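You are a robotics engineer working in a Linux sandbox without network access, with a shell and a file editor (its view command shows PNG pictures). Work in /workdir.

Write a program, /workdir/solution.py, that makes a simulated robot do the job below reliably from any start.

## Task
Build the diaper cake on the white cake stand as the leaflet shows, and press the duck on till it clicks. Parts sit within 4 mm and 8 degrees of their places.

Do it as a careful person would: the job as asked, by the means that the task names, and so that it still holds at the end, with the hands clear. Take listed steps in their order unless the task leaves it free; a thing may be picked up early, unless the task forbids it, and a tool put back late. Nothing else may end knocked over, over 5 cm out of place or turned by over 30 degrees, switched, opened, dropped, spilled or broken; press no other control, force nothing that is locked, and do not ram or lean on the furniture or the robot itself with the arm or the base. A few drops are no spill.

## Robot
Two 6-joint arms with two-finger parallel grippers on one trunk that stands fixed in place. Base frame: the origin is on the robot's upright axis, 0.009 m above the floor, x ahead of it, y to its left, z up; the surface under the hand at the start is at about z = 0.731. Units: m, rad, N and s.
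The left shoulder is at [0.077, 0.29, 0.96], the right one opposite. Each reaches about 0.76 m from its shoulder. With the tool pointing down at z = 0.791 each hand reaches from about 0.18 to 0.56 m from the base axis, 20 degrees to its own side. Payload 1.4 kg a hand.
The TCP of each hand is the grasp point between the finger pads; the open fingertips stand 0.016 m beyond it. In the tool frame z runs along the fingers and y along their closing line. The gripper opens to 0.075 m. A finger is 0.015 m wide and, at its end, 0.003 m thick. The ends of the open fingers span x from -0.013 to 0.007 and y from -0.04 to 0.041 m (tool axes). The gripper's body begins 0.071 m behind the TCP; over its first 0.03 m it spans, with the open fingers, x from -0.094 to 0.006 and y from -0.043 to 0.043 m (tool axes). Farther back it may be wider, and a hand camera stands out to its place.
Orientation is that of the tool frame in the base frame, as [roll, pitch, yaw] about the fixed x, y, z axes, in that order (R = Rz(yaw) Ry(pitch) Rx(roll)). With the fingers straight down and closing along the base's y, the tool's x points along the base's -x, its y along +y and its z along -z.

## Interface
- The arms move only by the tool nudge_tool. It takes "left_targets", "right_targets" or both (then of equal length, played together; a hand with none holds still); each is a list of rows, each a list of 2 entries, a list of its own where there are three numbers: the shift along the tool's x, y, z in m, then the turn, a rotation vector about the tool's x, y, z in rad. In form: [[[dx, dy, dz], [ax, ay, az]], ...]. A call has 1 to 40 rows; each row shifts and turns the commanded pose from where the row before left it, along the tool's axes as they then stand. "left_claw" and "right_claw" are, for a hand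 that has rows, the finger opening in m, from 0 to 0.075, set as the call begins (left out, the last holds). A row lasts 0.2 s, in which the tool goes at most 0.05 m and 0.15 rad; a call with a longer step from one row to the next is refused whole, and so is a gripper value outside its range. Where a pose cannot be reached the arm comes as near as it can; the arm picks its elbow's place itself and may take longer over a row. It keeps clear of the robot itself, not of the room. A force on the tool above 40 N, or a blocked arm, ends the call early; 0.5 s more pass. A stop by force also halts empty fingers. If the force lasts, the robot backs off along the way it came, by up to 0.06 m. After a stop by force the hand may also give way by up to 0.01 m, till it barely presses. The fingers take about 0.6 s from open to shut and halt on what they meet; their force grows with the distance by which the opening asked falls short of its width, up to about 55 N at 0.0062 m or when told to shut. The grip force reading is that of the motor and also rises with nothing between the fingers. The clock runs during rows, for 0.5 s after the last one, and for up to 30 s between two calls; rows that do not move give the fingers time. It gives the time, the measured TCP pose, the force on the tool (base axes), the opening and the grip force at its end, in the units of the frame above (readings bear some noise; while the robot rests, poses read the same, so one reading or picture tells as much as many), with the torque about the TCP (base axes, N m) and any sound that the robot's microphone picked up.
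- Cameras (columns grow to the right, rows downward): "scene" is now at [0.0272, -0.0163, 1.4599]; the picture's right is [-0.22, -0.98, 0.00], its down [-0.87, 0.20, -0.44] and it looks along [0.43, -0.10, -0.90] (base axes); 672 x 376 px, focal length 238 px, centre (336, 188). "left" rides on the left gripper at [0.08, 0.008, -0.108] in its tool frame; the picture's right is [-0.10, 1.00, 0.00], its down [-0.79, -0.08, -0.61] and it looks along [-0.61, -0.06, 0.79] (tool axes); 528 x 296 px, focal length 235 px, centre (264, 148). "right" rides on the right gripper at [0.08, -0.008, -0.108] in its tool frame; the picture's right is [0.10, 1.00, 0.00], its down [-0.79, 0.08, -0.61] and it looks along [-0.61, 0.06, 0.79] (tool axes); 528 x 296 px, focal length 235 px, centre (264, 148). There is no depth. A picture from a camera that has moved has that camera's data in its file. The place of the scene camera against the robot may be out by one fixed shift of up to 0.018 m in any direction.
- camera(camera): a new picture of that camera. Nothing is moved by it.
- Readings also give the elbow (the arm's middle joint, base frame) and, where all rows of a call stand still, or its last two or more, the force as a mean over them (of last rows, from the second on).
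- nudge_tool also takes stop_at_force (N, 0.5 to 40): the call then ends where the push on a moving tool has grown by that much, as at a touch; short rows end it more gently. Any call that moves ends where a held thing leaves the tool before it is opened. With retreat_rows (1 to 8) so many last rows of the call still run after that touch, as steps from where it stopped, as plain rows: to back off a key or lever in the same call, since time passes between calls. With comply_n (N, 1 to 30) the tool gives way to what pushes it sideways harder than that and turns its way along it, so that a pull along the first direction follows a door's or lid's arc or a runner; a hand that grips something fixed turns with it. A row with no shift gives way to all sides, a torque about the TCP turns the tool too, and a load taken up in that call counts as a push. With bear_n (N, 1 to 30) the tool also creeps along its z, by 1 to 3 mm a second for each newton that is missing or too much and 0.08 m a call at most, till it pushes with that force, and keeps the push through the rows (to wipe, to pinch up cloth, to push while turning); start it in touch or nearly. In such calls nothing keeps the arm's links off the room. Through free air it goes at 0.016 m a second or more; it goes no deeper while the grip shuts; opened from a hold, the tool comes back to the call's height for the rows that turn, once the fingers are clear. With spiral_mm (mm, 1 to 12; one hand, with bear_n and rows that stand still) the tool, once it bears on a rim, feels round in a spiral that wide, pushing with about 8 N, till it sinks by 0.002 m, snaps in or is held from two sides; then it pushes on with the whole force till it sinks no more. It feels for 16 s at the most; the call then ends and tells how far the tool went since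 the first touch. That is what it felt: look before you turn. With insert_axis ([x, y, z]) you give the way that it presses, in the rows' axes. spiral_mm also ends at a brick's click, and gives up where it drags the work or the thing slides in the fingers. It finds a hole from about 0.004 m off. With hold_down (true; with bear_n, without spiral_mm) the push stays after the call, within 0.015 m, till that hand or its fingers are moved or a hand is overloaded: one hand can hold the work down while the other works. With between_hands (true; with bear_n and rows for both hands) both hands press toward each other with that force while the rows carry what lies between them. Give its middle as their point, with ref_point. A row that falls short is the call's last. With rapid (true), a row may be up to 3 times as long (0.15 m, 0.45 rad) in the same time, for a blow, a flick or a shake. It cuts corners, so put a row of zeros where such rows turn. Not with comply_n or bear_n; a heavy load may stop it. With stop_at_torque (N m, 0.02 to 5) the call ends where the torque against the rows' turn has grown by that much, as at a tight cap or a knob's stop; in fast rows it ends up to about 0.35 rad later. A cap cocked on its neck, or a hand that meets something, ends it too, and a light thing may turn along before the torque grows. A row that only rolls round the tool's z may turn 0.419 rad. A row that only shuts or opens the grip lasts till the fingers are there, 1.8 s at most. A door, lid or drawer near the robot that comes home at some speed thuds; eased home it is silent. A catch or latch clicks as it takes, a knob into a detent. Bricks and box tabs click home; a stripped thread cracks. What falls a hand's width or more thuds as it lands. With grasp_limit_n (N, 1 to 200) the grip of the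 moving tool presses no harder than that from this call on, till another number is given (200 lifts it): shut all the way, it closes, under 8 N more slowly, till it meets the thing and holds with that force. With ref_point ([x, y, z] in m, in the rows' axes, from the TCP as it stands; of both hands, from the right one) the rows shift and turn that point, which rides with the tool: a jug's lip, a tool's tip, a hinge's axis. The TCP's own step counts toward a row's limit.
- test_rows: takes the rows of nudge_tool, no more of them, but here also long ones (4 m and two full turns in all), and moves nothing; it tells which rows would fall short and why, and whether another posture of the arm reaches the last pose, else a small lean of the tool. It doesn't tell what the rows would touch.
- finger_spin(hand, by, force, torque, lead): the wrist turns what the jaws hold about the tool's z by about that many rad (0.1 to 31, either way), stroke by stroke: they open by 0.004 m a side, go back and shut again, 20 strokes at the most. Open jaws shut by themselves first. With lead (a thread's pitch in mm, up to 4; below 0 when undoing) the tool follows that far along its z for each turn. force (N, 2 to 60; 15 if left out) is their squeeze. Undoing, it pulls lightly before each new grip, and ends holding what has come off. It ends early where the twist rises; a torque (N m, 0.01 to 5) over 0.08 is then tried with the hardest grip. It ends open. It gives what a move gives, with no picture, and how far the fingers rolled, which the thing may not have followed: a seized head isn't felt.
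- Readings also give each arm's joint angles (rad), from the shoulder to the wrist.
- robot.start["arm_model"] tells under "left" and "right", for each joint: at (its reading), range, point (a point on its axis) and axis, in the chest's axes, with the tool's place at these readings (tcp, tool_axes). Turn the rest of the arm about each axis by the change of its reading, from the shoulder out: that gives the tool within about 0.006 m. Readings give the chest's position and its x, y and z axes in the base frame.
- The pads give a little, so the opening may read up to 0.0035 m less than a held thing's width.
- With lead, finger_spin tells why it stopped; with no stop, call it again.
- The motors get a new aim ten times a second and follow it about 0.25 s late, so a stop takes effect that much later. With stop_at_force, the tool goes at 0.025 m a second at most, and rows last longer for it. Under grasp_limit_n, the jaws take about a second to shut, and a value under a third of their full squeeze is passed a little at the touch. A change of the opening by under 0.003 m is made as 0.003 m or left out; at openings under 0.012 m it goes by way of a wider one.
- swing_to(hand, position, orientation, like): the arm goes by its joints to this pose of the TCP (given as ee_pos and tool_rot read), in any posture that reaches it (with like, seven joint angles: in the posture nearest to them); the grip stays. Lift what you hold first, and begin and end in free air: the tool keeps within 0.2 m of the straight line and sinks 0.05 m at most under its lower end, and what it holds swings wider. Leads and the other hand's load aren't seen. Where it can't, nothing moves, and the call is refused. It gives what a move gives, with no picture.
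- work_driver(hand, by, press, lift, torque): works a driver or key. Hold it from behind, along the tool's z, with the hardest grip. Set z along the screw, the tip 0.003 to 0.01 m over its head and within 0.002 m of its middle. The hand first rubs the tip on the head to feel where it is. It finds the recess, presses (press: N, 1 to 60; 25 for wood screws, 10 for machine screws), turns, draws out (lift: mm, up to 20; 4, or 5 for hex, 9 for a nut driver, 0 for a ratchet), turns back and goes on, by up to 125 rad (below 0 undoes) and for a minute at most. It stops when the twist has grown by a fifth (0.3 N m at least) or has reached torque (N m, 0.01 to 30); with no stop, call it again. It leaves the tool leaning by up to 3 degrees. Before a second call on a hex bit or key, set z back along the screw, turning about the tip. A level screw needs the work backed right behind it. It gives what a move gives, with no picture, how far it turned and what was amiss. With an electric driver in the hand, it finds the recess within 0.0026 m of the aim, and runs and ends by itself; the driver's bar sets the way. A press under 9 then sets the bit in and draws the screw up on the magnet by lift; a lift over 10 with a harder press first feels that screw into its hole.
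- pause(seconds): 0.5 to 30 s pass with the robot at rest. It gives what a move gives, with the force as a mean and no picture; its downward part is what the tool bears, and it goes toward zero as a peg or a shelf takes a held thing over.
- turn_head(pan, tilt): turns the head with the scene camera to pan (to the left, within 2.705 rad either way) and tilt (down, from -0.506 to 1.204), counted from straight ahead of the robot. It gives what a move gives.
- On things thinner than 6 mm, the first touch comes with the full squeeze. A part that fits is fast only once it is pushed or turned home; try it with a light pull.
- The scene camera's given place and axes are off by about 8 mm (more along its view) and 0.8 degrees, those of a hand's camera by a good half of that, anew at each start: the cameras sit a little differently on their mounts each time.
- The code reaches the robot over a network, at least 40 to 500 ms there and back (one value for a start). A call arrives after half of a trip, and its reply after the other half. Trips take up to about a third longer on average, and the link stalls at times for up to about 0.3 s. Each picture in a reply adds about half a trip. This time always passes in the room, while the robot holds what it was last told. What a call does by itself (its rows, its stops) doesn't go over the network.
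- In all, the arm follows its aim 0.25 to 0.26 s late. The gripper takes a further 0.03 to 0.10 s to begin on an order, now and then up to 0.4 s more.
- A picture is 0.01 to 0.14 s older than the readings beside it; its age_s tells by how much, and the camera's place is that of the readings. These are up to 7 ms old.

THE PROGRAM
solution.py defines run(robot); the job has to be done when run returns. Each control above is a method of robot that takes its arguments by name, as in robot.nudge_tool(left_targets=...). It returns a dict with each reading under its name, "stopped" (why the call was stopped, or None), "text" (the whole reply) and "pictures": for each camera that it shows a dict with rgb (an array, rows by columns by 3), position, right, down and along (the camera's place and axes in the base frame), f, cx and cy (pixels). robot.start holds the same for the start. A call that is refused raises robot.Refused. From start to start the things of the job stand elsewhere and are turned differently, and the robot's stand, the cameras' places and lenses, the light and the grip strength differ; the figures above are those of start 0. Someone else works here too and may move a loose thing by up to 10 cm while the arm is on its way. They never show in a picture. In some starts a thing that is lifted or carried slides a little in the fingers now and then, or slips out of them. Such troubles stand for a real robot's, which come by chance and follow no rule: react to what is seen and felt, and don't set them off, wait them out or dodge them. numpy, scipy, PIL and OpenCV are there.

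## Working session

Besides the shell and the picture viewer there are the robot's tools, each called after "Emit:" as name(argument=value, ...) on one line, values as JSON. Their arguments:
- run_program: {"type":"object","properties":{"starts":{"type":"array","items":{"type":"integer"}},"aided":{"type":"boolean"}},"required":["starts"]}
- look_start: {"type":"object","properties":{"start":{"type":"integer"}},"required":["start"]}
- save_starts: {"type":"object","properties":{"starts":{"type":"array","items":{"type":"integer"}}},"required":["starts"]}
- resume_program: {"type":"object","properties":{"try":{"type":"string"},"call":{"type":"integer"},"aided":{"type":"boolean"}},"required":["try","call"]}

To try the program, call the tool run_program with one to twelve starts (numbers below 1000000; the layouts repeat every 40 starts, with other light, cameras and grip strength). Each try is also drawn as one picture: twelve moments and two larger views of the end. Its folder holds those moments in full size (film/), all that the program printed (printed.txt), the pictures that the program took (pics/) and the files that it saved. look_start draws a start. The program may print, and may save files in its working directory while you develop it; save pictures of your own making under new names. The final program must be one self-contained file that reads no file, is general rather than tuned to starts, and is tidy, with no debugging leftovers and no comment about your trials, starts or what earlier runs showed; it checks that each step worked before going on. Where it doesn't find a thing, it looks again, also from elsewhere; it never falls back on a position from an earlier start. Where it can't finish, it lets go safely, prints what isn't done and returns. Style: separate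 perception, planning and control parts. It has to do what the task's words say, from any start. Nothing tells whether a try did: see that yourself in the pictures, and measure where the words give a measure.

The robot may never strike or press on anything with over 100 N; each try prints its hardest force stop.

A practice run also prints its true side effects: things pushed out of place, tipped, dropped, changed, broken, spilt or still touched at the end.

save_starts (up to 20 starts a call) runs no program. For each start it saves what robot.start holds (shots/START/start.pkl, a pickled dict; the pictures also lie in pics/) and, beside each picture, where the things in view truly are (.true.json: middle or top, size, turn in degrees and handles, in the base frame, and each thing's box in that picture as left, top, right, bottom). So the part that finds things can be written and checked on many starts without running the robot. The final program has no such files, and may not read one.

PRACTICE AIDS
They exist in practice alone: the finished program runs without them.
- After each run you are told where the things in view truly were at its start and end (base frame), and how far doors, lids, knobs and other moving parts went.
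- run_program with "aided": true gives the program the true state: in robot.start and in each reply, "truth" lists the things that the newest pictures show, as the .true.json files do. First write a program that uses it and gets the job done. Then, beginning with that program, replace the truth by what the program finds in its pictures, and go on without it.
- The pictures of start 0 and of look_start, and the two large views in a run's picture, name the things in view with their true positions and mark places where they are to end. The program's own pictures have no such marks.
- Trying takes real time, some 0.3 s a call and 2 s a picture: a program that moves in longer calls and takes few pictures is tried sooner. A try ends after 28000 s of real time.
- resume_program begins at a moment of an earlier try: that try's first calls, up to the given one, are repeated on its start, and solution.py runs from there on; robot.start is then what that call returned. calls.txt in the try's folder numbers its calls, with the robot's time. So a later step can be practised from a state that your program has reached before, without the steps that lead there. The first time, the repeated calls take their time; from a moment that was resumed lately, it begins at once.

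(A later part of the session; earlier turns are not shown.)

```bash
cd /workdir && cat src/p3_plan.py
```

```text
# ======================================================================================
# Planning: clearances, paths, viewpoints, grasps and the order of moves
# ======================================================================================

TURNS = round_angles(36)  # the ways round in which grasps and set-downs are tried
TRAVEL_MARGIN = 0.022
TRAVEL_FLOOR = 0.088  # no loose thing on the table is taller
BRUSH = 0.002  # the share of the usual clearance that is given up where there is no other way


def park_joints(side):
    return np.array([1.05 * SIDES[side], -.4, 1.9, 1.1, 0, 0])


def part_balls(kind):
    """A carried part as balls in its own frame."""
    if kind in RINGS:
        rim = np.vstack([circle(kind.radius - .006, z, round_angles(24)) for z in (.008, .036)])
        floor = np.vstack([circle(radius, .008, round_angles(12)) for radius in (.02, .038)])
        centres = np.vstack([rim, floor])
        return np.c_[centres, np.full(len(centres), .01)]
    if kind is DUCK:
        return np.array([[0, 0, .011, .016], [0, 0, .038, .033]])
    return ball_row((0, 0, .017), (0, 0, .068), .023, 4)


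class Space:
    """The room that one arm has, as things stand."""

    def __init__(self, world, model, without=(), with_other_arm=False, with_load=False, brush=0.0):
        self.model, self.room = model, world.room
        self.brush = brush  # it may come closer than usual to the parts, and so to its joints' limits
        self.shapes = [(part.kind, part.pose) for part in world.parts
                       if part not in without and part.holder is not model]
        self.other = np.zeros((0, 4))
        if with_other_arm:
            self.other = coarse_balls(next(arm for arm in world.arms.values() if arm is not model))
        self.load = [np.c_[carry(part.local, balls[:, :3]), balls[:, 3]] for part in world.parts
                     if with_load and part.holder is model for balls in [part_balls(part.kind)]]

    def balls(self, frames, gap):
        hand = np.vstack(hand_pieces(self.model.gap if gap is None else gap))
        hand[:, 3] += np.interp(hand[:, Z], (-.07, -.005), (.003, 0))  # less sure away from the tips
        groups = list(LINK_BALLS.items()) + [(6, np.vstack([hand] + self.load))]
        centres = [carry(frames[:, i].astype(np.float32), balls[:, :3].astype(np.float32)) for i, balls in groups]
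        return np.hstack(centres), np.concatenate([balls[:, 3] for _, balls in groups]).astype(np.float32)

    def own_clearance(self, joints, gap):
        """How far the hand is from where the robot, which goes by its readings, would stop it short of its body."""
        frames, hand = self.model.nominal_shoulder @ link_frames(joints), slice(LINK_BALL_COUNT, None)
        centres, radii = self.balls(frames, gap)
        radii[len(radii) - sum(map(len, self.load)):] -= .012  # it keeps more room than a load needs
        upper_arm = carry(inverse(frames[:, 1]), centres[:, hand])
        upper_arm[..., Z] -= upper_arm[..., Z].clip(0, LINKS[1, Z, 3])
        return (np.minimum(body_distance(centres[:, hand]), length(upper_arm) - .04) - radii[hand]).min(1)

    def clearance(self, joints, gap=None, floor=0.0, enough=0.04):
        """The least distance between the arm and anything else, for each row of joint angles."""
        if len(joints) > 1500:
            return np.concatenate([self.clearance(half, gap, floor, enough) for half in np.array_split(joints, 2)])
        centres, radii = self.balls(self.model.frames(joints), gap)
        from_room = np.minimum(centres[..., Z] - floor, self.room.distance(centres) - .004) - radii
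        least = np.minimum(from_room.min(1), enough)
        low, high = (centres - radii[:, None]).min(1), (centres + radii[:, None]).max(1)
        near = np.flatnonzero(centres[:, LINK_BALL_COUNT:, X].min(1) < .24)
        if len(near):
            least[near] = np.minimum(least[near], self.own_clearance(joints[near], gap) + 3 * self.brush)
        fore = slice(len(LINK_BALLS[1]), LINK_BALL_COUNT)
        least = np.minimum(least, (body_distance(centres[:, fore]) - radii[fore] - .005).min(1))
        for kind, pose in self.shapes:
            corners = carry(pose, grid([-1, 1], [-1, 1], [0, 1]) * [kind.radius, kind.radius, kind.height])
            near = np.flatnonzero((np.maximum(corners.min(0) - high, low - corners.max(0)) < least[:, None]).all(1))
            if len(near):
                local = carry(inverse(pose).astype(np.float32), centres[near])
                least[near] = np.minimum(least[near], (kind.distance(local) - radii).min(1) + self.brush)
        for ball in self.other.astype(np.float32):
            near = np.flatnonzero((np.maximum(ball[:3] - high, low - ball[:3]) < least[:, None] + ball[3]).all(1))
            if len(near):
                least[near] = np.minimum(least[near], (length(centres[near] - ball[:3]) - radii).min(1) - ball[3])
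        return np.where(joint_room(joints) > -.04, least, -1)

    def way_out(self, joints):
        """Short straight moves from a tight place to where the arm can travel. A load is taken away
        from the table's edge before it is lifted high."""
        steps = np.vstack([[0, 0, .03], circle(.018, .026, round_angles(8)), circle(.022, .004, round_angles(8))])
        path = [joints]
        for _ in range(12):
            here, above_floor = (self.clearance(path[-1][None], floor=floor)[0] for floor in (0, TRAVEL_FLOOR))
            if above_floor >= TRAVEL_MARGIN:
                break
            tools = shift(*steps.T) @ self.model.frames(path[-1])[6]
            ends = self.model.solve(tools)
            middles, clear = self.clearance((ends + path[-1]) / 2), self.clearance(ends)
            safe = (joint_room(ends) > 0) & (np.minimum(middles, clear) > min(here - .0007, .012))
            if not safe.any():
                break
            brink = self.room.brink(tools[:, :3, 3], .14) * (len(path) < 6)
            gain = (clear + 2 * self.clearance(ends, floor=TRAVEL_FLOOR) + .3 * steps[:, Z]
                    - 20 * len(self.load) * brink ** 2)
            path.append(ends[np.where(safe, gain, -9).argmax()])
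        return path

    def path(self, goal):
        """Corners of a free path from where the arm is to the goal, or None."""
        if self.clearance(goal[None])[0] < -.002:
            return None
        first, last = self.way_out(self.model.joints), self.way_out(goal)
        ends = np.array([first[-1], last[-1]])
        floor = min(TRAVEL_FLOOR, min(self.clearance(ends, floor=1.0)) + 1.0 - TRAVEL_MARGIN)
        margin = min(TRAVEL_MARGIN, min(self.clearance(ends, floor=floor))) - .003
        if margin < .002:
            return None

        def free(a, b):
            count = int(abs(a - b) @ [.6, .6, .45, .3, .2, .1] / .02) + 2
            return self.clearance(np.linspace(a, b, count), floor=floor, enough=.03).min() >= margin

        if free(*ends):
            return first[1:] + last[::-1]
        random = np.random.default_rng(0)
        mix = random.dirichlet([1, 1, .6], 240) @ np.vstack([ends, np.r_[ends[:, 0].mean(), -.3, 1.4, 1, 0, 0]])
        nodes = mix + random.normal(size=mix.shape) * random.uniform(.05, .45, (len(mix), 1))
        nodes = np.vstack([ends, nodes[(joint_room(nodes) > .05) & (self.clearance(nodes, floor=floor) > .03)]])
        costs = length((nodes[:, None] - nodes) * [1, 1, .8, .5, .4, .25]) + .1
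        costs[0, 1] = costs[1, 0] = 0
        checked = set()
        for _ in range(400):
            before = csgraph.dijkstra(costs, indices=1, return_predecessors=True)[1]
            if before[0] < 0:
                break
            route = [0]
            while route[-1] != 1:
                route.append(before[route[-1]])
            for a, b in zip(route, route[1:]):
                if (a, b) not in checked and not free(nodes[a], nodes[b]):
                    costs[a, b] = costs[b, a] = 0
                    break
                checked.add((a, b))
            else:
                return first[1:] + list(nodes[route[1:-1]]) + last[::-1]
        return None

    def rate(self, tools, gap, tightest=0.001):
        """The cost of passing through the tool poses along the first axis; infinite if it can't be."""
        joints = self.model.solve(tools)
        room = joint_room(joints).min(0)
        able = room > .015 - 20 * self.brush
        clear = np.full(room.shape, -1.0)
        clear[able] = 0.012
        for stage in joints[::-1]:
            if able.any():
                clear[able] = np.minimum(clear[able], self.clearance(stage[able], gap, enough=.012))
                able &= clear > tightest
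        cost = (2 * np.exp(-room / .12) + 8 * np.exp(-room / .03) + 4 * np.exp(-abs(clear - tightest) / .003)
                + .12 * np.sum(joints[-1][..., 4:] ** 2, -1)
                + sum(3 * np.exp(-(length(joints[-1] - setback) / .3) ** 2) for setback in self.model.setbacks))
        return np.where(able, cost, np.inf)


def coarse_balls(model, joints=None):
    """An arm as a few large balls in the world."""
    frames = model.frames(model.joints if joints is None else joints)
    hand = np.array([[-.01, -.03, -.01, .034], [-.01, .03, -.01, .034], [-.02, 0, -.065, .07],
                     [-.06, 0, -.08, .062], [.07, 0, -.118, .036], [-.044, 0, -.165, .055]])
    return np.vstack([np.c_[carry(frames[i], balls[:, :3]), balls[:, 3] + .012]
                      for i, balls in [(6, hand)] + list(LINK_BALLS.items())])


def viewpoints(world, model, target, side=None, height=50 * DEG, distance=0.24, work=()):
    """Joint angles, best first, from which the hand camera sees the target point. side is the wanted
    compass direction from the target; work, tool poses of the other arm to see past and keep off."""
    target = np.asarray(target)
    compass, slope, far, aside, over = grid(round_angles(24), np.arange(3, 90, 12) * DEG, np.arange(.17, .5, .05),
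                                            [-.4, 0, .4], [.1, .3]).T
    eyes = target + circle(far * np.cos(slope), far * np.sin(slope), compass)
    level = np.arctan2(-model.mount[X, Z], model.mount[Z, Z])
    aims = pointing(compass + np.pi + aside / np.maximum(np.cos(slope), .3), np.pi / 2 - slope + over - level)
    tools = shift(*eyes.T) @ aims @ shift(*-model.mount[:3, 3])
    joints = model.solve(tools)
    cost = (((slope - height) / .4) ** 2 + (np.log(far / distance) / .35) ** 2
            + abs(aside) * np.where(over < .2, 8, 2.5)
            + np.exp(-joint_room(joints) / .15) + .12 * length(joints - model.joints))
    if side is not None:
        cost += (wrap(compass - side) / .5) ** 2
    order = np.flatnonzero(joint_room(joints) > .04)
    space = Space(world, model, with_load=True)
    worker = next(arm for arm in world.arms.values() if arm is not model)
    for tool in work:
        space.other = np.vstack([space.other, coarse_balls(worker, worker.solve(tool))])
        balls, sights = np.vstack(worker.pieces(worker.solve(tool))), (eyes[order] - target) / far[order, None]
        along = np.clip(sights @ (balls[:, :3] - target).T, .005, far[order, None])
        beside = length(target + along[..., None] * sights[:, None] - balls[:, :3]) - balls[:, 3]
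        cost[order] += 6 * np.clip(1 - beside / (.008 + .12 * along), 0, 1).max(1)
    order = order[np.argsort(cost[order])]
    for batch in np.array_split(order, len(order) // 100 + 1):
        yield from joints[batch][space.clearance(joints[batch], WIDE_OPEN, TRAVEL_FLOOR) > .03]


def bite(pitch, depth, reach=np.inf):
    """Tool pose, from the top of an upright thing, with the fingertips that far down it. They are
    centred on its axis, but reach past it by no more than that."""
    corners = np.array([[.0072, 0, -.055], [.0072, 0, .014], [.0045, 0, .016], [-.009, 0, .0134], [-.057, 0, -.044]])
    rim = carry(pointing(0, pitch), np.vstack([np.linspace(a, b, 80) for a, b in zip(corners, corners[1:])]))
    height = -depth - rim[:, Z].min()
    sunk = rim[rim[:, Z] + height < 0, X]
    return shift(min(np.ptp(sunk) / 2, reach) - sunk.max(), 0, height) @ pointing(0, pitch)


def pinch(pitch):
    """Tool pose that has the middle of the pads at the origin."""
    return pointing(0, pitch) @ shift(.003, 0, -.007)


LIGHT_GRIP = 6  # N


class Grip:
    """The grasps of a kind of part: tool poses in its frame and their costs, by family and way round."""

    def __init__(self, families, ways, width, opening, force, held):
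        self.tools = turn(Z, TURNS) @ np.array([tool for tool, _ in families])[:, None]
        self.costs = np.array([cost for _, cost in families])[:, None] + np.where(ways, 0, np.inf)
        self.width, self.opening, self.force = width, opening, force
        self.held = held  # the least and the most that the opening reads with the part held


def make_grip(kind):
    if kind in ROLLS:
        pitches = np.array([0, 15, 30, 45, 57, 67, 74]) * DEG
        families = [(shift(z=kind.height - .013) @ pinch(pitch), .6 * pitch ** 2) for pitch in pitches[:-1]]
        families += [(shift(z=kind.height) @ bite(pitch, .013), 1 + .6 * pitch ** 2) for pitch in pitches]
        families += [(shift(z=kind.height - .0095) @ pinch(72.5 * DEG), 2)]
        if kind is TERRY:  # the last one is held from where its neighbours stand
            families += [(shift(z=kind.height) @ bite(pitch, .019, .0055), .7 + .6 * pitch ** 2)
                         for pitch in pitches[2:-1]]
        return Grip(families, TURNS >= 0, 2 * ROLL_RADIUS, .068, 15, (.025, .047))
    if kind in RINGS:
        wall = shift(kind.tubes[-1][0] - .0014, 0, kind.height - .013)
        families = [(wall @ turn(Z, way) @ shift(.0055 * np.tan(pitch)) @ pinch(pitch), pitch ** 2)
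                    for pitch in np.array([0, 15, 30, 42, 52, 60]) * DEG for way in (-90 * DEG, 90 * DEG)]
        return Grip(families, abs(wrap(TURNS - BOW)) * kind.radius > .045, .005, .03, 25, (.001, .014))
    # The duck is held by chest and rump, with the finger's edge just under its tail.
    under_tail = {-150: .001, -135: .002, -120: .001, -105: 0, -90: 0, -75: 0, -60: .001, 70: -.011, 80: -.0095,
                  90: -.008, 100: -.0065, 110: -.0055, 120: -.005, 130: -.0045, 140: -.0045, 150: -.004, 160: -.004}
    families = [(shift(z=.03) @ turn(Z, -90 * DEG) @ pointing(0, pitch * DEG) @ shift(-contact, 0, -.0065),
                 (abs(contact + .003) / .0065) ** 4) for pitch, contact in under_tail.items()]
    # Held by head and socket, it can only be turned round on the table.
    families += [(inverse(DUCK_LYING) @ shift(.008, -.001, .016) @ turn(Z, way) @ pinch(pitch), 2)
                 for pitch in np.array([0, 20, 35, 42, 48]) * DEG
                 for way in np.array([-5, 10, 25, 175, 190, 205]) * DEG]
    families += [(mirrored(tool), cost) for tool, cost in families]
    # Standing on the table, it can only be held by its flanks.
    families += [(shift(z=.03) @ turn(Z, way) @ pinch(pitch), 12)
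                 for pitch in np.array([0, 20, 35, 48]) * DEG for way in (0, np.pi)]
< truncated lines 257-269 >
...d: make_grip(kind) for kind in KINDS if kind is not STAND}
SET_DOWN_COST, HOPELESS = 6, 100
ALLOWED_SHIFT, ALLOWED_TURN = 0.004, 8 * DEG
DUCK_SEAT = 0.2002  # where the duck rests on the peg; it clicks home a millimetre lower
# Where the fingers lack room, a roll is let go higher up and leaning outward: poses in its seat, and costs.
RELEASES = [(shift(z=drop + .012) @ turn(Y, lean * DEG) @ shift(z=-.012), cost)
            for drop, lean, cost in ((.001, 0, 0), (.0015, 2, .5), (.005, 3, 1.5), (.012, 4, 3.5), (.015, 0, 4.5))]


class Seat:
    """A place for a part, on the table or in the stand's frame, and the way into it."""

    def __init__(self, kind, pose, approach=(0, 0, .04), hover=0.012, stand=None, precision=0.004):
        self.kind, self.local, self.stand = kind, pose, stand
        self.approach, self.hover, self.precision = np.array(approach), hover, precision
        self.home = self

    def turned(self, rotation):
        """The same place with the part facing another way."""
        seat = copy.copy(self)
        seat.local = self.local @ rotation
        return seat

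    @property
    def pose(self):
        return self.local if self.stand is None else self.stand.pose @ self.local

    def misfit(self, part):
        """How far the part is from here, as a share of what the task allows."""
        off = inverse(self.pose) @ part.pose
        angle = np.arccos(min(off[Z, Z], 1)) if self.kind in ROLLS else length(rotation_vector(off))
        middle = np.array([[0, 0, self.kind.height / 2]])
        return max(length(carry(off, middle) - middle)[0] / ALLOWED_SHIFT, angle / ALLOWED_TURN)

    def rate(self, space, tools, tightest=0.001):
        """The cost of setting a part down here with these tool poses in its frame, by way of release."""
        releases = RELEASES if self.kind in ROLLS and self.stand else RELEASES[:1]
        gap, hover = GRIPS[self.kind].width + .006, np.array([0, 0, self.hover])
        way_in = [shift(*offset) @ self.pose @ tools
                  for offset in (self.approach, (self.approach + hover) / 2, hover, hover / 2)]
        above = space.rate(np.array(way_in if self.stand else way_in[:1]), gap, tightest)
        costs = np.full((len(releases),) + above.shape, np.inf)
        able = np.isfinite(above)
        for cost, (release, extra) in zip(costs, releases):
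            down = space.rate((self.pose @ release @ tools[able])[None], gap, tightest)
            cost[able] = np.maximum(above[able], down) + extra
            able &= cost > above + extra + .5
        return costs

    def hemmed_in(self, world):
        return all(np.isinf(self.grasp_costs(Space(world, model))).all() for model in world.arms.values())

    def grasp_costs(self, space):
        """The cost of setting a part down here, for each of its kind's grasps."""
        costs = self.rate(space, GRIPS[self.kind].tools).min(0)
        return np.broadcast_to(costs.min(1, keepdims=True), costs.shape) if self.kind in ROLLS else costs


def cake_seats(stand, phase):
    """The leaflet's places, step by step, with the whole cake turned by phase on the round stand."""
    def on_axis(kind, z, hover):
        return [Seat(kind, shift(z=z) @ turn(Z, phase), (0, 0, PEG_TOP + .022 - z), hover, stand, .0006)]

    def in_ring(kind, z, radius, first):
        return [Seat(kind, turn(Z, angle) @ shift(radius, 0, z), circle(.02, .06, angle), .053, stand, .001)
                for angle in phase + first + round_angles(kind.count)]

    tier = DISC_TOP + ROLL_HEIGHT
    return {BAND: on_axis(BAND, PLATE_TOP, .016), DIAPER: in_ring(DIAPER, DISC_TOP, .0497, 90 * DEG),
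            TIER: on_axis(TIER, tier, PEG_TOP + .005 - tier), TERRY: in_ring(TERRY, tier + TIER_FLOOR, .031, 45 * DEG),
            DUCK: on_axis(DUCK, DUCK_SEAT, PEG_TOP + .005 - DUCK_SEAT)}


def ring_order(world, seats):
    """The cost and the best order of the free seats of a ring of rolls: those set first hinder the hand."""
    kind, count, foot = seats[0].kind, len(seats), shift(*seats[0].stand.pose[:3, 3])
    wall = (BAND, foot @ shift(z=PLATE_TOP)) if kind is DIAPER else (TIER, foot @ shift(z=DISC_TOP + ROLL_HEIGHT))
    loose = np.array([part.middle for part in world.of(kind) if not part.seat] or [world.stand.middle])
    free = frozenset(i for i in range(count) if all(part.seat is not seats[i] for part in world.parts))

    @functools.lru_cache(None)
    def grasp_costs(i, *taken):
        costs = []
        for model in world.arms.values():
            space = Space(world, model)
            space.shapes = [(STAND, foot), wall] + [(kind, seats[j].pose) for j in taken]
            beyond = np.mean(length(loose - model.shoulder[:3, 3]) > .68)
            setting = seats[i].rate(space, GRIPS[kind].tools).min(0)
            costs.append(setting + GRIPS[kind].costs + SET_DOWN_COST * beyond ** 3)
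        return np.array(costs)

    @functools.lru_cache(None)
    def best(left):
        """The cost and the order of filling these seats when all others are taken."""
        options = []
        for i in left:
            here = np.max([grasp_costs(i, j) for j in range(count) if j not in left] or [grasp_costs(i)], 0).min()
            cost, order = best(left - {i})
            options.append((min(here, HOPELESS) + cost, (i,) + order))
        return min(options, default=(0, ()))

    return best(free)


def clear_hold(space, pose, planned, seen):
    """A part's pose in the hand as it is seen, but turned back toward the planned one as far as it
    takes to keep the hand clear of things when the part is brought to this pose."""
    back = rotation_vector(planned @ inverse(seen))
    holds = np.array([displaced(seen, np.r_[0, 0, 0, share * back]) for share in np.linspace(0, 1, 7)])
    clear = space.clearance(space.model.solve(pose @ inverse(holds)))
    return holds[np.argmax(clear > min(clear[-1], 0) - .002)]


def pre_grasp(tools):
    """Where the open hand waits and looks before it goes to these grasps."""
    return shift(z=.04) @ tools @ shift(z=-.018)


def opening_for(part):
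    """How far the fingers open for a part: less in the cake and close to the robot."""
    grip = GRIPS[part.kind]
    return min(grip.opening, grip.width + (.009 if part.seat else .012 + max(part.middle[X] - .2, 0)))


BLADE = np.array([.0072, 0, -.002])  # the point on the shut fingers' edge that presses the duck
PRESSES = (shift(-.0115, 0, .0456) @ turn(Z, np.add.outer([-90, 90], np.arange(-20, 21, 10)).ravel() * DEG)
           @ pointing(0, np.array([[84], [90], [96]]) * DEG) @ shift(*-BLADE)).reshape(-1, 4, 4)


def plan_press(world, pose):
    """The cost, the arm and the tool pose in the duck's frame for pressing on the duck's back."""
    tools = pose @ PRESSES
    ways = np.array([shift(z=.035) @ tools, tools])
    costs = np.array([Space(world, model, without=world.of(DUCK)).rate(ways, 0, .002)
                      for model in world.arms.values()]) + 10 * PRESSES[:, X, Z] ** 2 + 30 * PRESSES[:, Z, Z] ** 2
    arm, best = np.unravel_index(costs.argmin(), costs.shape)
    return costs.min(), list(world.arms)[arm], PRESSES[best]


def rakes(part, aim):
    """Ways to put the shut fingertips into a ring or over anything else, reaching out in this direction:
    the opening, the tool poses stage by stage, and the costs."""
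    first, highest = (.02 - part.kind.radius, .035) if part.kind in RINGS else (.004, .051)
    out, z, pitch, roll = grid(first + np.arange(0, .041, .005), np.arange(.02, highest, .002),
                               np.arange(40, 86, 4) * DEG, np.array([0, -50, 50, -90, 90]) * DEG).T
    tools = (shift(*part.middle[:2]) @ turn(Z, aim) @ shift(out, 0, z) @ pointing(0, pitch)
             @ turn(Z, roll) @ shift(z=-.016))
    return 0, np.array([shift(z=.04) @ tools, tools]), 400 * z + 2 * pitch - 100 * out * (part.kind not in RINGS)


def nips(duck, aim):
    """Like rakes, but surer: ways to slide the open fingertips round the duck's head or socket."""
    socket, up, past, yaw, pitch, roll = grid([0, 1], [0, .002, .004], [-.002, .002, .006], [-.2, 0, .2],
                                              np.arange(48, 76, 3) * DEG, np.arange(-105, 106, 15) * DEG).T
    centres = carry(duck.pose, np.where(socket[:, None], [0, 0, .008], DUCK.eggs[1][0][:3, 3]))
    tools = shift(*centres.T) @ shift(z=up) @ pointing(aim + yaw, pitch) @ turn(Z, roll) @ shift(z=past - .016)
    askew = socket * (tools[:, :3, Y] @ duck.pose[:3, Z])
    costs = np.where(abs(askew) < .3, 40 * askew ** 2 + 300 * up - 1000 * past - 15, np.inf)
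    return .042, tools @ shift(z=np.array([[-.04], [-.02], [-.01], [0]])), costs


class Draw(NamedTuple):
    """How a part that is too far for a grasp is drawn nearer."""
    cost: float
    side: str
    opening: float
    stages: np.ndarray  # tool poses in the part's frame, up to the touch
    stroke: np.ndarray


def plan_draw(world, part):
    model = min(world.arms.values(), key=lambda model: length(part.middle - model.shoulder[:3, 3]))
    away = part.middle - model.shoulder[:3, 3]
    by_cake, draws = Space(world, model, without=set(world.parts) - set(world.cake)), []
    for ways in (rakes, nips) if part.kind is DUCK else (rakes,):
        opening, stages, reaching = ways(part, heading(away))
        reaching += Space(world, model).rate(stages, opening) if length(away[:2]) > .55 else np.inf
        stages, reaching = stages[:, np.argsort(reaching)[:1000]], np.sort(reaching)[:1000]
        for far, extra in ((.08, 0), (.05, 3), (.025, 8)):
            stroke = circle(-far * (1.6 if opening else 1), 0, heading(away))
            drawing = np.array([shift(*stroke / 2) @ stages[-1], shift(*stroke) @ stages[-1]])
            costs = reaching + Space(world, model, without=[part]).rate(drawing, opening) + extra
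            for i in np.argsort(costs)[:200]:
                clear = by_cake.clearance(model.solve(drawing[:, i]), opening, floor=-1).min()
                cost = costs[i] + 30 * np.exp(-max(clear, 0) / .008)
                draws.append(Draw(cost, model.side, opening, inverse(part.pose) @ stages[:, i], stroke))
    return min(draws, key=lambda draw: draw.cost)


class Transfers:
    """The ways to bring a part to a seat, if need be by setting it down and taking it anew."""

    def __init__(self, world, part, without=(), brush=0.0):
        self.world, self.part, self.grip = world, part, GRIPS[part.kind]
        self.spaces = [Space(world, model, [part, *without], brush=brush) for model in world.arms.values()]
        tools = part.pose @ self.grip.tools
        self.take = np.array([space.rate(np.array([pre_grasp(tools), tools]), opening_for(part), .0015)
                              for space in self.spaces]) + self.grip.costs + 20 * tools[..., Z, Y] ** 2

    def free_spots(self):
        """Places on the table, spread over the arms' easy reach, with room for the part."""
        room, kind = self.world.room, self.part.kind
        clear = room.free - .01
        for other, pose in self.spaces[0].shapes:
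            middle = (pose @ shift(z=other.height / 2))[:2, 3]
            clear = np.minimum(clear, length(room.spots - middle) - (other.radius if pose[Z, Z] > .9 else other.size))
        spots, clear = room.spots[clear > kind.radius + .025], clear[clear > kind.radius + .025]
        chosen = [] if self.part.seat or self.part.holder else [self.part.middle[:2]]
        for wish in grid([.27, .38, .49], [0, -.12, .12, -.25, .25, -.4, .4]) if len(spots) else []:
            spot = spots[np.argmin(length(spots - wish) - 2 * np.minimum(clear - kind.radius, .07))]
            if all(length(spot - other) > .05 for other in chosen):
                chosen.append(spot)
        return chosen

    def turned_seats(self, seat, rest):
        """The seat in all its turns, and what each grasp of each arm costs there."""
        tools = turn(Z, TURNS) @ rest @ self.grip.tools[:, :1]
        way_in = seat.pose @ np.array([pre_grasp(tools), tools])
        costs = np.array([np.maximum(seat.rate(space, tools)[0], space.rate(way_in, self.grip.opening, .003))
                          for space in self.spaces])
        if self.part.kind in ROLLS:
            return [(seat, costs.min(-1, keepdims=True))]
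        return [(seat.turned(turn(Z, yaw) @ rest), np.roll(costs, -k, -1)) for k, yaw in enumerate(TURNS)]

    def table_stops(self):
        return [(seat, costs + 30 * self.world.room.brink(np.r_[spot, 0], .2)) for spot in self.free_spots()
                for seat, costs in self.turned_seats(Seat(self.part.kind, shift(*spot)), resting(self.part))]

    def plan(self, goals, directly=False):
        """The whole cost of the best way to one of these seats, and its first move: arm, grasp and seat."""
        leave = np.array([[seat.grasp_costs(space) for space in self.spaces] for seat in goals])
        targets, leave, stops = np.array(goals)[leave.argmin(0)], leave.min(0), []
        if not directly and (self.take + leave).min() > self.take.min() + leave.min() + SET_DOWN_COST:
            stops += self.table_stops
            if goals[0].stand and self.part.kind not in ROLLS:
                stops += [(seat, costs + SET_DOWN_COST) for seat, costs in self.turned_seats(goals[0], np.eye(4))]
        seats, costs = np.array([seat for seat, _ in stops]), np.array([costs for _, costs in stops])
        for _ in range(3 if stops else 0):
            onward = costs + (costs + self.grip.costs + leave).min((1, 2, 3), keepdims=True) + SET_DOWN_COST
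            targets = np.where(onward.min(0) < leave, seats[onward.argmin(0)], targets)
            leave = np.minimum(leave, onward.min(0))
        best = np.unravel_index((self.take + leave).argmin(), leave.shape)
        return (self.take + leave)[best], self.spaces[best[0]].model.side, self.grip.tools[best[1:]], targets[best]


def choose_phase(world):
    """The turn of the whole cake at and near which its parts are easiest to set."""
    band = Transfers(world, world.of(BAND)[0])
    duck = Transfers(world, world.of(DUCK)[0], [part for part in world.parts if part is not world.stand])
    if not np.isfinite(duck.take).any():  # it will be drawn nearer
        duck.take = np.min([duck.take] + [costs for _, costs in duck.table_stops], 0) + duck.grip.costs

    def cost(kind, phase):
        seats = cake_seats(world.stand, phase)[kind]
        if kind in ROLLS:
            return ring_order(world, seats)[0]
        if kind is BAND:
            return .2 * min(band.plan(seats)[0], HOPELESS)
        return 3 * min(duck.plan(seats)[0] + plan_press(world, seats[0].pose)[0], HOPELESS)

    phases, costs = round_angles(360), 0
    for kind, count in ((BAND, 36), (DIAPER, 10), (TERRY, 5), (DUCK, 36)):
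        samples = round_angles(count) / kind.count
        costs += np.interp(phases, samples, [cost(kind, each) for each in samples], period=2 * np.pi / kind.count)
    return phases[ndimage.gaussian_filter1d(costs, 3, mode='wrap').argmin()]
```

```bash
cd /workdir && cat build.py dbg.py e7.py e10.py tr.sh mock.py; ls; ls runs/045_start1019/pics | head -20; cat runs/045_start1019/pics/056_right.json
```

```text
"""build.py [debug file ...]: concatenates src/p*.py (+ debug parts) into solution.py; always writes core.py"""
import sys,glob
code=''.join(open(f).read() for f in sorted(glob.glob('/workdir/src/p*.py')))
open('/workdir/core.py','w').write(code)
if len(sys.argv)>1:
    open('/workdir/solution.py','w').write(code+''.join('\n\n'+open(f).read() for f in sys.argv[1:] if f!='final'))
import pickle, time, traceback
np.set_printoptions(precision=1, suppress=True, linewidth=200)
REC = None
def say(*a):
    with open('trace.txt', 'a') as f: print(len(REC.log), *a, file=f)
class Recorder:
    def __init__(self, robot):
        global REC; REC = self
        self.r = robot; self.start = robot.start; self.Refused = robot.Refused; self.log = []; self.looks = []; self.truth = robot.start.get('truth') or []; self.t0 = time.time()
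    def __getattr__(self, name):
        def call(**kw):
            out = getattr(self.r, name)(**kw)
            self.log.append((name, kw, {k: v for k, v in out.items() if k != 'pictures'}))
            if name == 'camera': self.truth = out.get('truth') or []
            else:
                odd = {k: v for k, v in out.items() if v and not k.startswith(('left_', 'right_', 'chest', 'head')) and 'joints allow' not in k and k not in ('time', 'text', 'truth', 'pictures')}
                if odd: say('   !!', odd)
            return out
        return call
    def save(self):
        pickle.dump((self.log, self.looks), open('log.pkl', 'wb'))
def versus(w, p):
    """estimate minus truth, both counted from the stand (mm)"""
    T = [t for t in REC.truth if t['name'] == p.kind.name]; S = [t for t in REC.truth if t['name'] == 'cake stand']
    if S: REC.stand = S[0]
    if p.anchor is None or not T or not w.of(STAND) or 'stand' not in vars(REC): return ''
    mine = p.middle - w.of(STAND)[0].pose[:3, 3]
    bow = lambda t: circle({BAND: .003, TIER: .001}.get(p.kind, 0), 0, t['yaw'] * DEG + BOW)
    d = [mine - (np.array(t['centre']) - bow(t) - REC.stand['centre'] + [0, 0, .105]) for t in T]; i = int(np.argmin(length(np.array(d))))
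    return f"est-true {d[i] * 1e3} true yaw {T[i]['yaw']} tilt {T[i]['tilt']}"
def state(w, p):
    if not w.of(STAND): return ''
    P = p.pose
    return f"{p.kind.name[:6]} at {(p.middle - w.of(STAND)[0].pose[:3, 3]) * 1e3} yaw {heading(P[:3, 0]) / DEG:.0f} tilt {np.arccos(min(1, P[2, 2])) / DEG:.1f} {versus(w, p)}"
def hook(cls, name, before=None, after=None):
    f = getattr(cls, name)
    def g(self, *a, **k):
        if before: before(self, *a, **k)
        out = f(self, *a, **k)
        if after: after(self, out, *a, **k)
        return out
    setattr(cls, name, g)
FOCUS = [None]
def _fit(w, sup, view, *a, **k):
    REC.looks.append((len(REC.log), view.name, view.pose, np.packbits(~view.clear), [(p.kind.name, p.pose) for p in w.parts], REC.truth))
    p = FOCUS[0]; n = sum(a for a, b in sup.values())
    say('  look', view.name, f'all {n} {sum(a * b for a, b in sup.values()) / max(n, 1):.2f}', f'part {sup[p][0]} {sup[p][1]:.2f} ' + state(w, p) if p in sup else '')
hook(World, 'look', after=lambda w, v, *a, **k: _fit(w, v.support, v))
hook(World, 'search', after=lambda w, o, v: _fit(w, {}, v))
hook(World, 'gone', after=lambda w, out, v: out and say('  GONE', [(p.kind.name, p.middle.round(2).tolist(), np.round(presence(v, (p.kind, p.pose), w.shapes()), 2).tolist()) for p in out]))
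def _pick(b, arm, part, grasp, *a, **k):
    FOCUS[0] = part; t = part.pose @ grasp
    say('PICK', arm.side, part.kind.name, (part.middle * 1e3).round(), f'pitch {np.arccos(-t[2, 2]) / DEG:.0f} q {arm.model.solve(t)} t={time.time() - REC.t0:.0f} cpu={time.process_time():.0f}')
hook(Builder, 'pick', before=_pick)
hook(Builder, 'place', before=lambda b, arm, part, seat, *a, **k: say('PLACE', 'cake' if seat.stand else 'table', seat.local[:3, 3] * 1e3, f'yaw {heading(seat.local[:3, 0]) / DEG:.0f}'))
hook(Arm, 'glide', after=lambda a, o, tool, *x, **k: say('  glide miss', a.miss(tool) * 1e3, f'z {tool[2, 3] * 1e3:.0f} F', a.reply[a.side + '_contact_force']))
hook(Arm, 'settle', after=lambda a, o, tool, tol, point=(0, 0, 0), *x, **k: say('  settle miss', a.miss(tool, point) * 1e3))
hook(Arm, 'grip', after=lambda a, o, *x, **k: say('  grip', x, a.model.gap, a.reply[a.side + '_grip_force']))

def is_start(robot, *ns):
    return any(np.allclose(robot.start['left_ee_pos'], STARTS[n], atol=.002) for n in ns)
STARTS = {0: [0.307, 0.1274, 0.9614], 1: [0.3026, 0.1376, 0.9666], 2: [0.3509, 0.178, 0.9632], 3: [0.3135, 0.1035, 0.9729], 4: [0.2886, 0.4181, 0.9773], 5: [0.3081, 0.2437, 0.9685], 6: [0.2879, 0.4307, 0.9701], 7: [0.3322, 0.2762, 1.0135], 8: [0.3037, 0.1369, 0.9677], 9: [0.2924, 0.4145, 0.9806], 10: [0.2771, 0.4424, 1.009], 11: [0.285, 0.1733, 0.9989], 12: [0.2827, 0.4364, 0.9729], 13: [0.3094, 0.1296, 1.0093], 14: [0.2848, 0.2748, 1.0123], 15: [0.2708, 0.4468, 0.97], 16: [0.3001, 0.1568, 1.0289], 17: [0.2801, 0.3952, 1.0083], 18: [0.2553, 0.0965, 1.0135], 19: [0.2843, 0.4319, 1.0102], 20: [0.3254, 0.2233, 0.972], 21: [0.3207, 0.0874, 0.9637], 22: [0.3239, 0.2233, 1.004], 23: [0.3266, 0.2247, 1.0005], 24: [0.1979, 0.5214, 0.9652], 25: [0.3225, 0.2254, 1.0025], 26: [0.3553, 0.2547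, 0.9686], 27: [0.3538, 0.2511, 0.9629], 28: [0.3291, 0.218, 0.975], 29: [0.2672, 0.0659, 0.9772], 30: [0.2785, 0.4409, 1.0092], 31: [0.3212, 0.2299, 0.9664], 32: [0.3369, 0.252, 0.9645], 33: [0.3465, 0.1894, 0.9623], 34: [0.2968, 0.1505, 0.9689], 35: [0.264, 0.4669, 1.0064], 36: [0.2951, 0.4074, 0.9601], 37: [0.3246, 0.2234, 0.986], 38: [0.3341, 0.2078, 0.973], 39: [0.3052, 0.1323, 0.9696]}
_init = Failed.__init__
B = []
def dump():
    class P(pickle.Pickler):
        def persistent_id(s, o):
            if o is REC: return 'robot'
            if isinstance(o, Kind): return o.name
            if isinstance(o, type) and globals().get(o.__name__) is o: return o.__name__
    if len(B) < 5:
        B.append(0)
        with open(f'state{len(REC.log)}.pkl', 'wb') as f: P(f).dump(B[0])
Failed.__init__ = lambda s, *a: (say('FAILED', *a), dump(), _init(s, *a))[2]
hook(Builder, 'inspect', after=lambda b, o, p: p.kind not in ROLLS and say('BOW', p.oriented, state(b.world, p)))
hook(Builder, 'release', after=lambda b, o, arm, part, seat, c: say('RELEASED', f'misfit {seat.misfit(part):.2f}', state(b.world, part)))
_work = Builder.work
def work(b):
    try: _work(b)
    except Failed: raise
    except Exception: say('FAILED', traceback.format_exc()); raise
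Builder.work = work
MOST_SETBACKS = 7
def run(robot):
    robot = Recorder(robot)
    B.append(Builder(robot)); B[0].build()
    robot.camera(camera='scene')
    robot.save()
hook(Builder, 'draw_nearer', before=lambda b, p: (FOCUS.__setitem__(0, p), say('DRAW', p.kind.name, p.middle * 1e3, plan_draw(b.world, p)[:3])), after=lambda b, o, p: say('DRAWN', o, p.anchor is not None and p.middle * 1e3))
def choose(b):
    w = b.world; w.stand.anchor = shift(*w.stand.anchor[:3, 3])
    b.seats = {DUCK: cake_seats(w.stand, choose_phase(w))[DUCK]}
Builder.choose_seats = choose
_press = Builder.press_duck
def press(b):
    Builder.press_duck = _press; w = b.world; d = w.of(DUCK)[0]; rng = np.random.default_rng()
    spots = Transfers(w, d).free_spots()
    for _ in range(20):
        cost, side, grasp, target = Transfers(w, d).plan([Seat(DUCK, shift(*spots[rng.integers(len(spots))]) @ turn(Z, rng.uniform(0, 6.28)))], True)
        if np.isfinite(cost): b.transfer(b.arms[side], d, grasp, target); break
    b.park(); d.lose(); d.lost_at = None; d.placings = 0; b.take_stock(); print('upright', d.anchor is not None and state(w, d))
    raise Failed('test')
Builder.press_duck = press
#!/bin/bash
# tr.sh RUN START from to
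awk -v a=$3 -v b=$4 '$1+0>=a && $1+0<=b' runs/$(printf %03d $1)_start$2/trace.txt | sed 's/  */ /g; s/\[ /[/g; s/est-true/e/; s/true yaw/ty/; s/\.0 tilt/ t/g; s/ miss//; s/ look//; s/ F \[.*//; s/diaper at//; s/ribbon at//; s/duck t at//; s/cake t at//; s/terry at//' | cut -c1-170
from tools import *
from tab2 import things
class Still:
    Refused=KeyError
    def __init__(s,n): s.start=pickle.load(open(f'shots/{n}/start.pkl','rb'))
    def camera(s,camera): return s.start
def mock(n):
    w=World(Still(n));v=w.picture('scene');w.room=v.room=Room(v)
    for t in things(n):
        if t['name'] in KN:
            k=KN[t['name']];p=[q for q in w.missing if q.kind is k][0];p.put(shift(*t['centre'][:2])@turn(Z,t['yaw']*DEG)@(DUCK_LYING if k is DUCK else np.eye(4)),on_table(.003))
    w.fit(v,8);w.room.map_clutter(w.shapes())
    for h,a in w.arms.items(): a.joints=park_joints(h)
    return w
def restored(run,n,i):
    from ov import load
    get,L,log=load(run,n);v,sh,T=get(i);w=mock(n)
    for p in w.parts: p.lose()
    for k,P in sh: [q for q in w.missing if q.kind is k][0].put(P)
    if v.name=='scene': w.room=Room(v);w.room.map_clutter(w.shapes())
    return w,v
def state(run,n,i):
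    class U(pickle.Unpickler):
        def persistent_load(s,k): return None if k=='robot' else KN.get(k) or globals()[k]
    return U(open(f'/workdir/runs/{run:03d}_start{n}/state{i}.pkl','rb')).load()
aim.py
bow.pkl
bow2.pkl
bowdata.py
bowdata2.py
build.py
bw.pkl
core.py
dbg.py
det4.pkl
det7.pkl
duckdata.py
e1.py
e10.py
e2.py
e3.py
e4.py
e5.py
e6.py
e7.py
e8.py
e9.py
ed.py
final_v1.py
lg.py
lib1.py
mock.py
mont.py
mounts.pkl
old
ov.py
pc.py
pics
replay.py
runs
score.py
shots
solution.py
src
src_v1
src_v2
src_v3
src_v4
src_v5
start0
t_14.py
t_97.py
t_97b.py
t_b62.py
t_body.py
t_body2.py
t_body3.py
t_bow.py
t_bow0.py
t_bow2.py
t_bow3.py
t_bow4.py
t_bow5.py
t_bow6.py
t_bw.py
t_c42.py
t_cal.py
t_col.py
t_col2.py
t_det.py
t_det2.py
t_det3.py
t_det4.py
t_det5.py
t_det6.py
t_det7.py
t_dg.py
t_dim.py
t_dist.py
t_duck.py
t_duck2.py
t_dv.py
t_dy.py
t_el.py
t_est.py
t_ev.py
t_ev2.py
t_ex.py
t_far.py
t_far2.py
t_fl.py
t_fl2.py
t_fork.py
t_forkr.py
t_h.py
t_j.py
t_jam.py
t_k.py
t_lag.py
t_last.py
t_mv.py
t_p.py
t_pb.py
t_plan.py
t_pr.py
t_push.py
t_r2.py
t_r30.py
t_res.py
t_ring.py
t_ring2.py
t_rk.py
t_sc.py
t_seat.py
t_sl.py
t_slot.py
t_sp.py
t_st.py
t_stuck.py
t_take.py
t_take2.py
tab2.py
tools.py
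tr.sh
tt.py
v
vis1.py
x1.py
zd.py
zz.py
000_left.json
000_left.png
000_right.json
000_right.png
000_scene.json
000_scene.png
002_left.json
002_left.png
005_left.json
005_left.png
009_right.json
009_right.png
011_right.json
011_right.png
014_scene.json
014_scene.png
017_left.json
017_left.png
019_left.json
019_left.png
{"position": [0.4985, -0.0691, 0.8269], "right": [0.0698, 0.9967, 0.0406], "down": [0.1357, -0.0497, 0.9895], "along": [0.9883, -0.0636, -0.1387], "f": 234.6, "cx": 264.0, "cy": 148.0, "age_s": 0.036}
```

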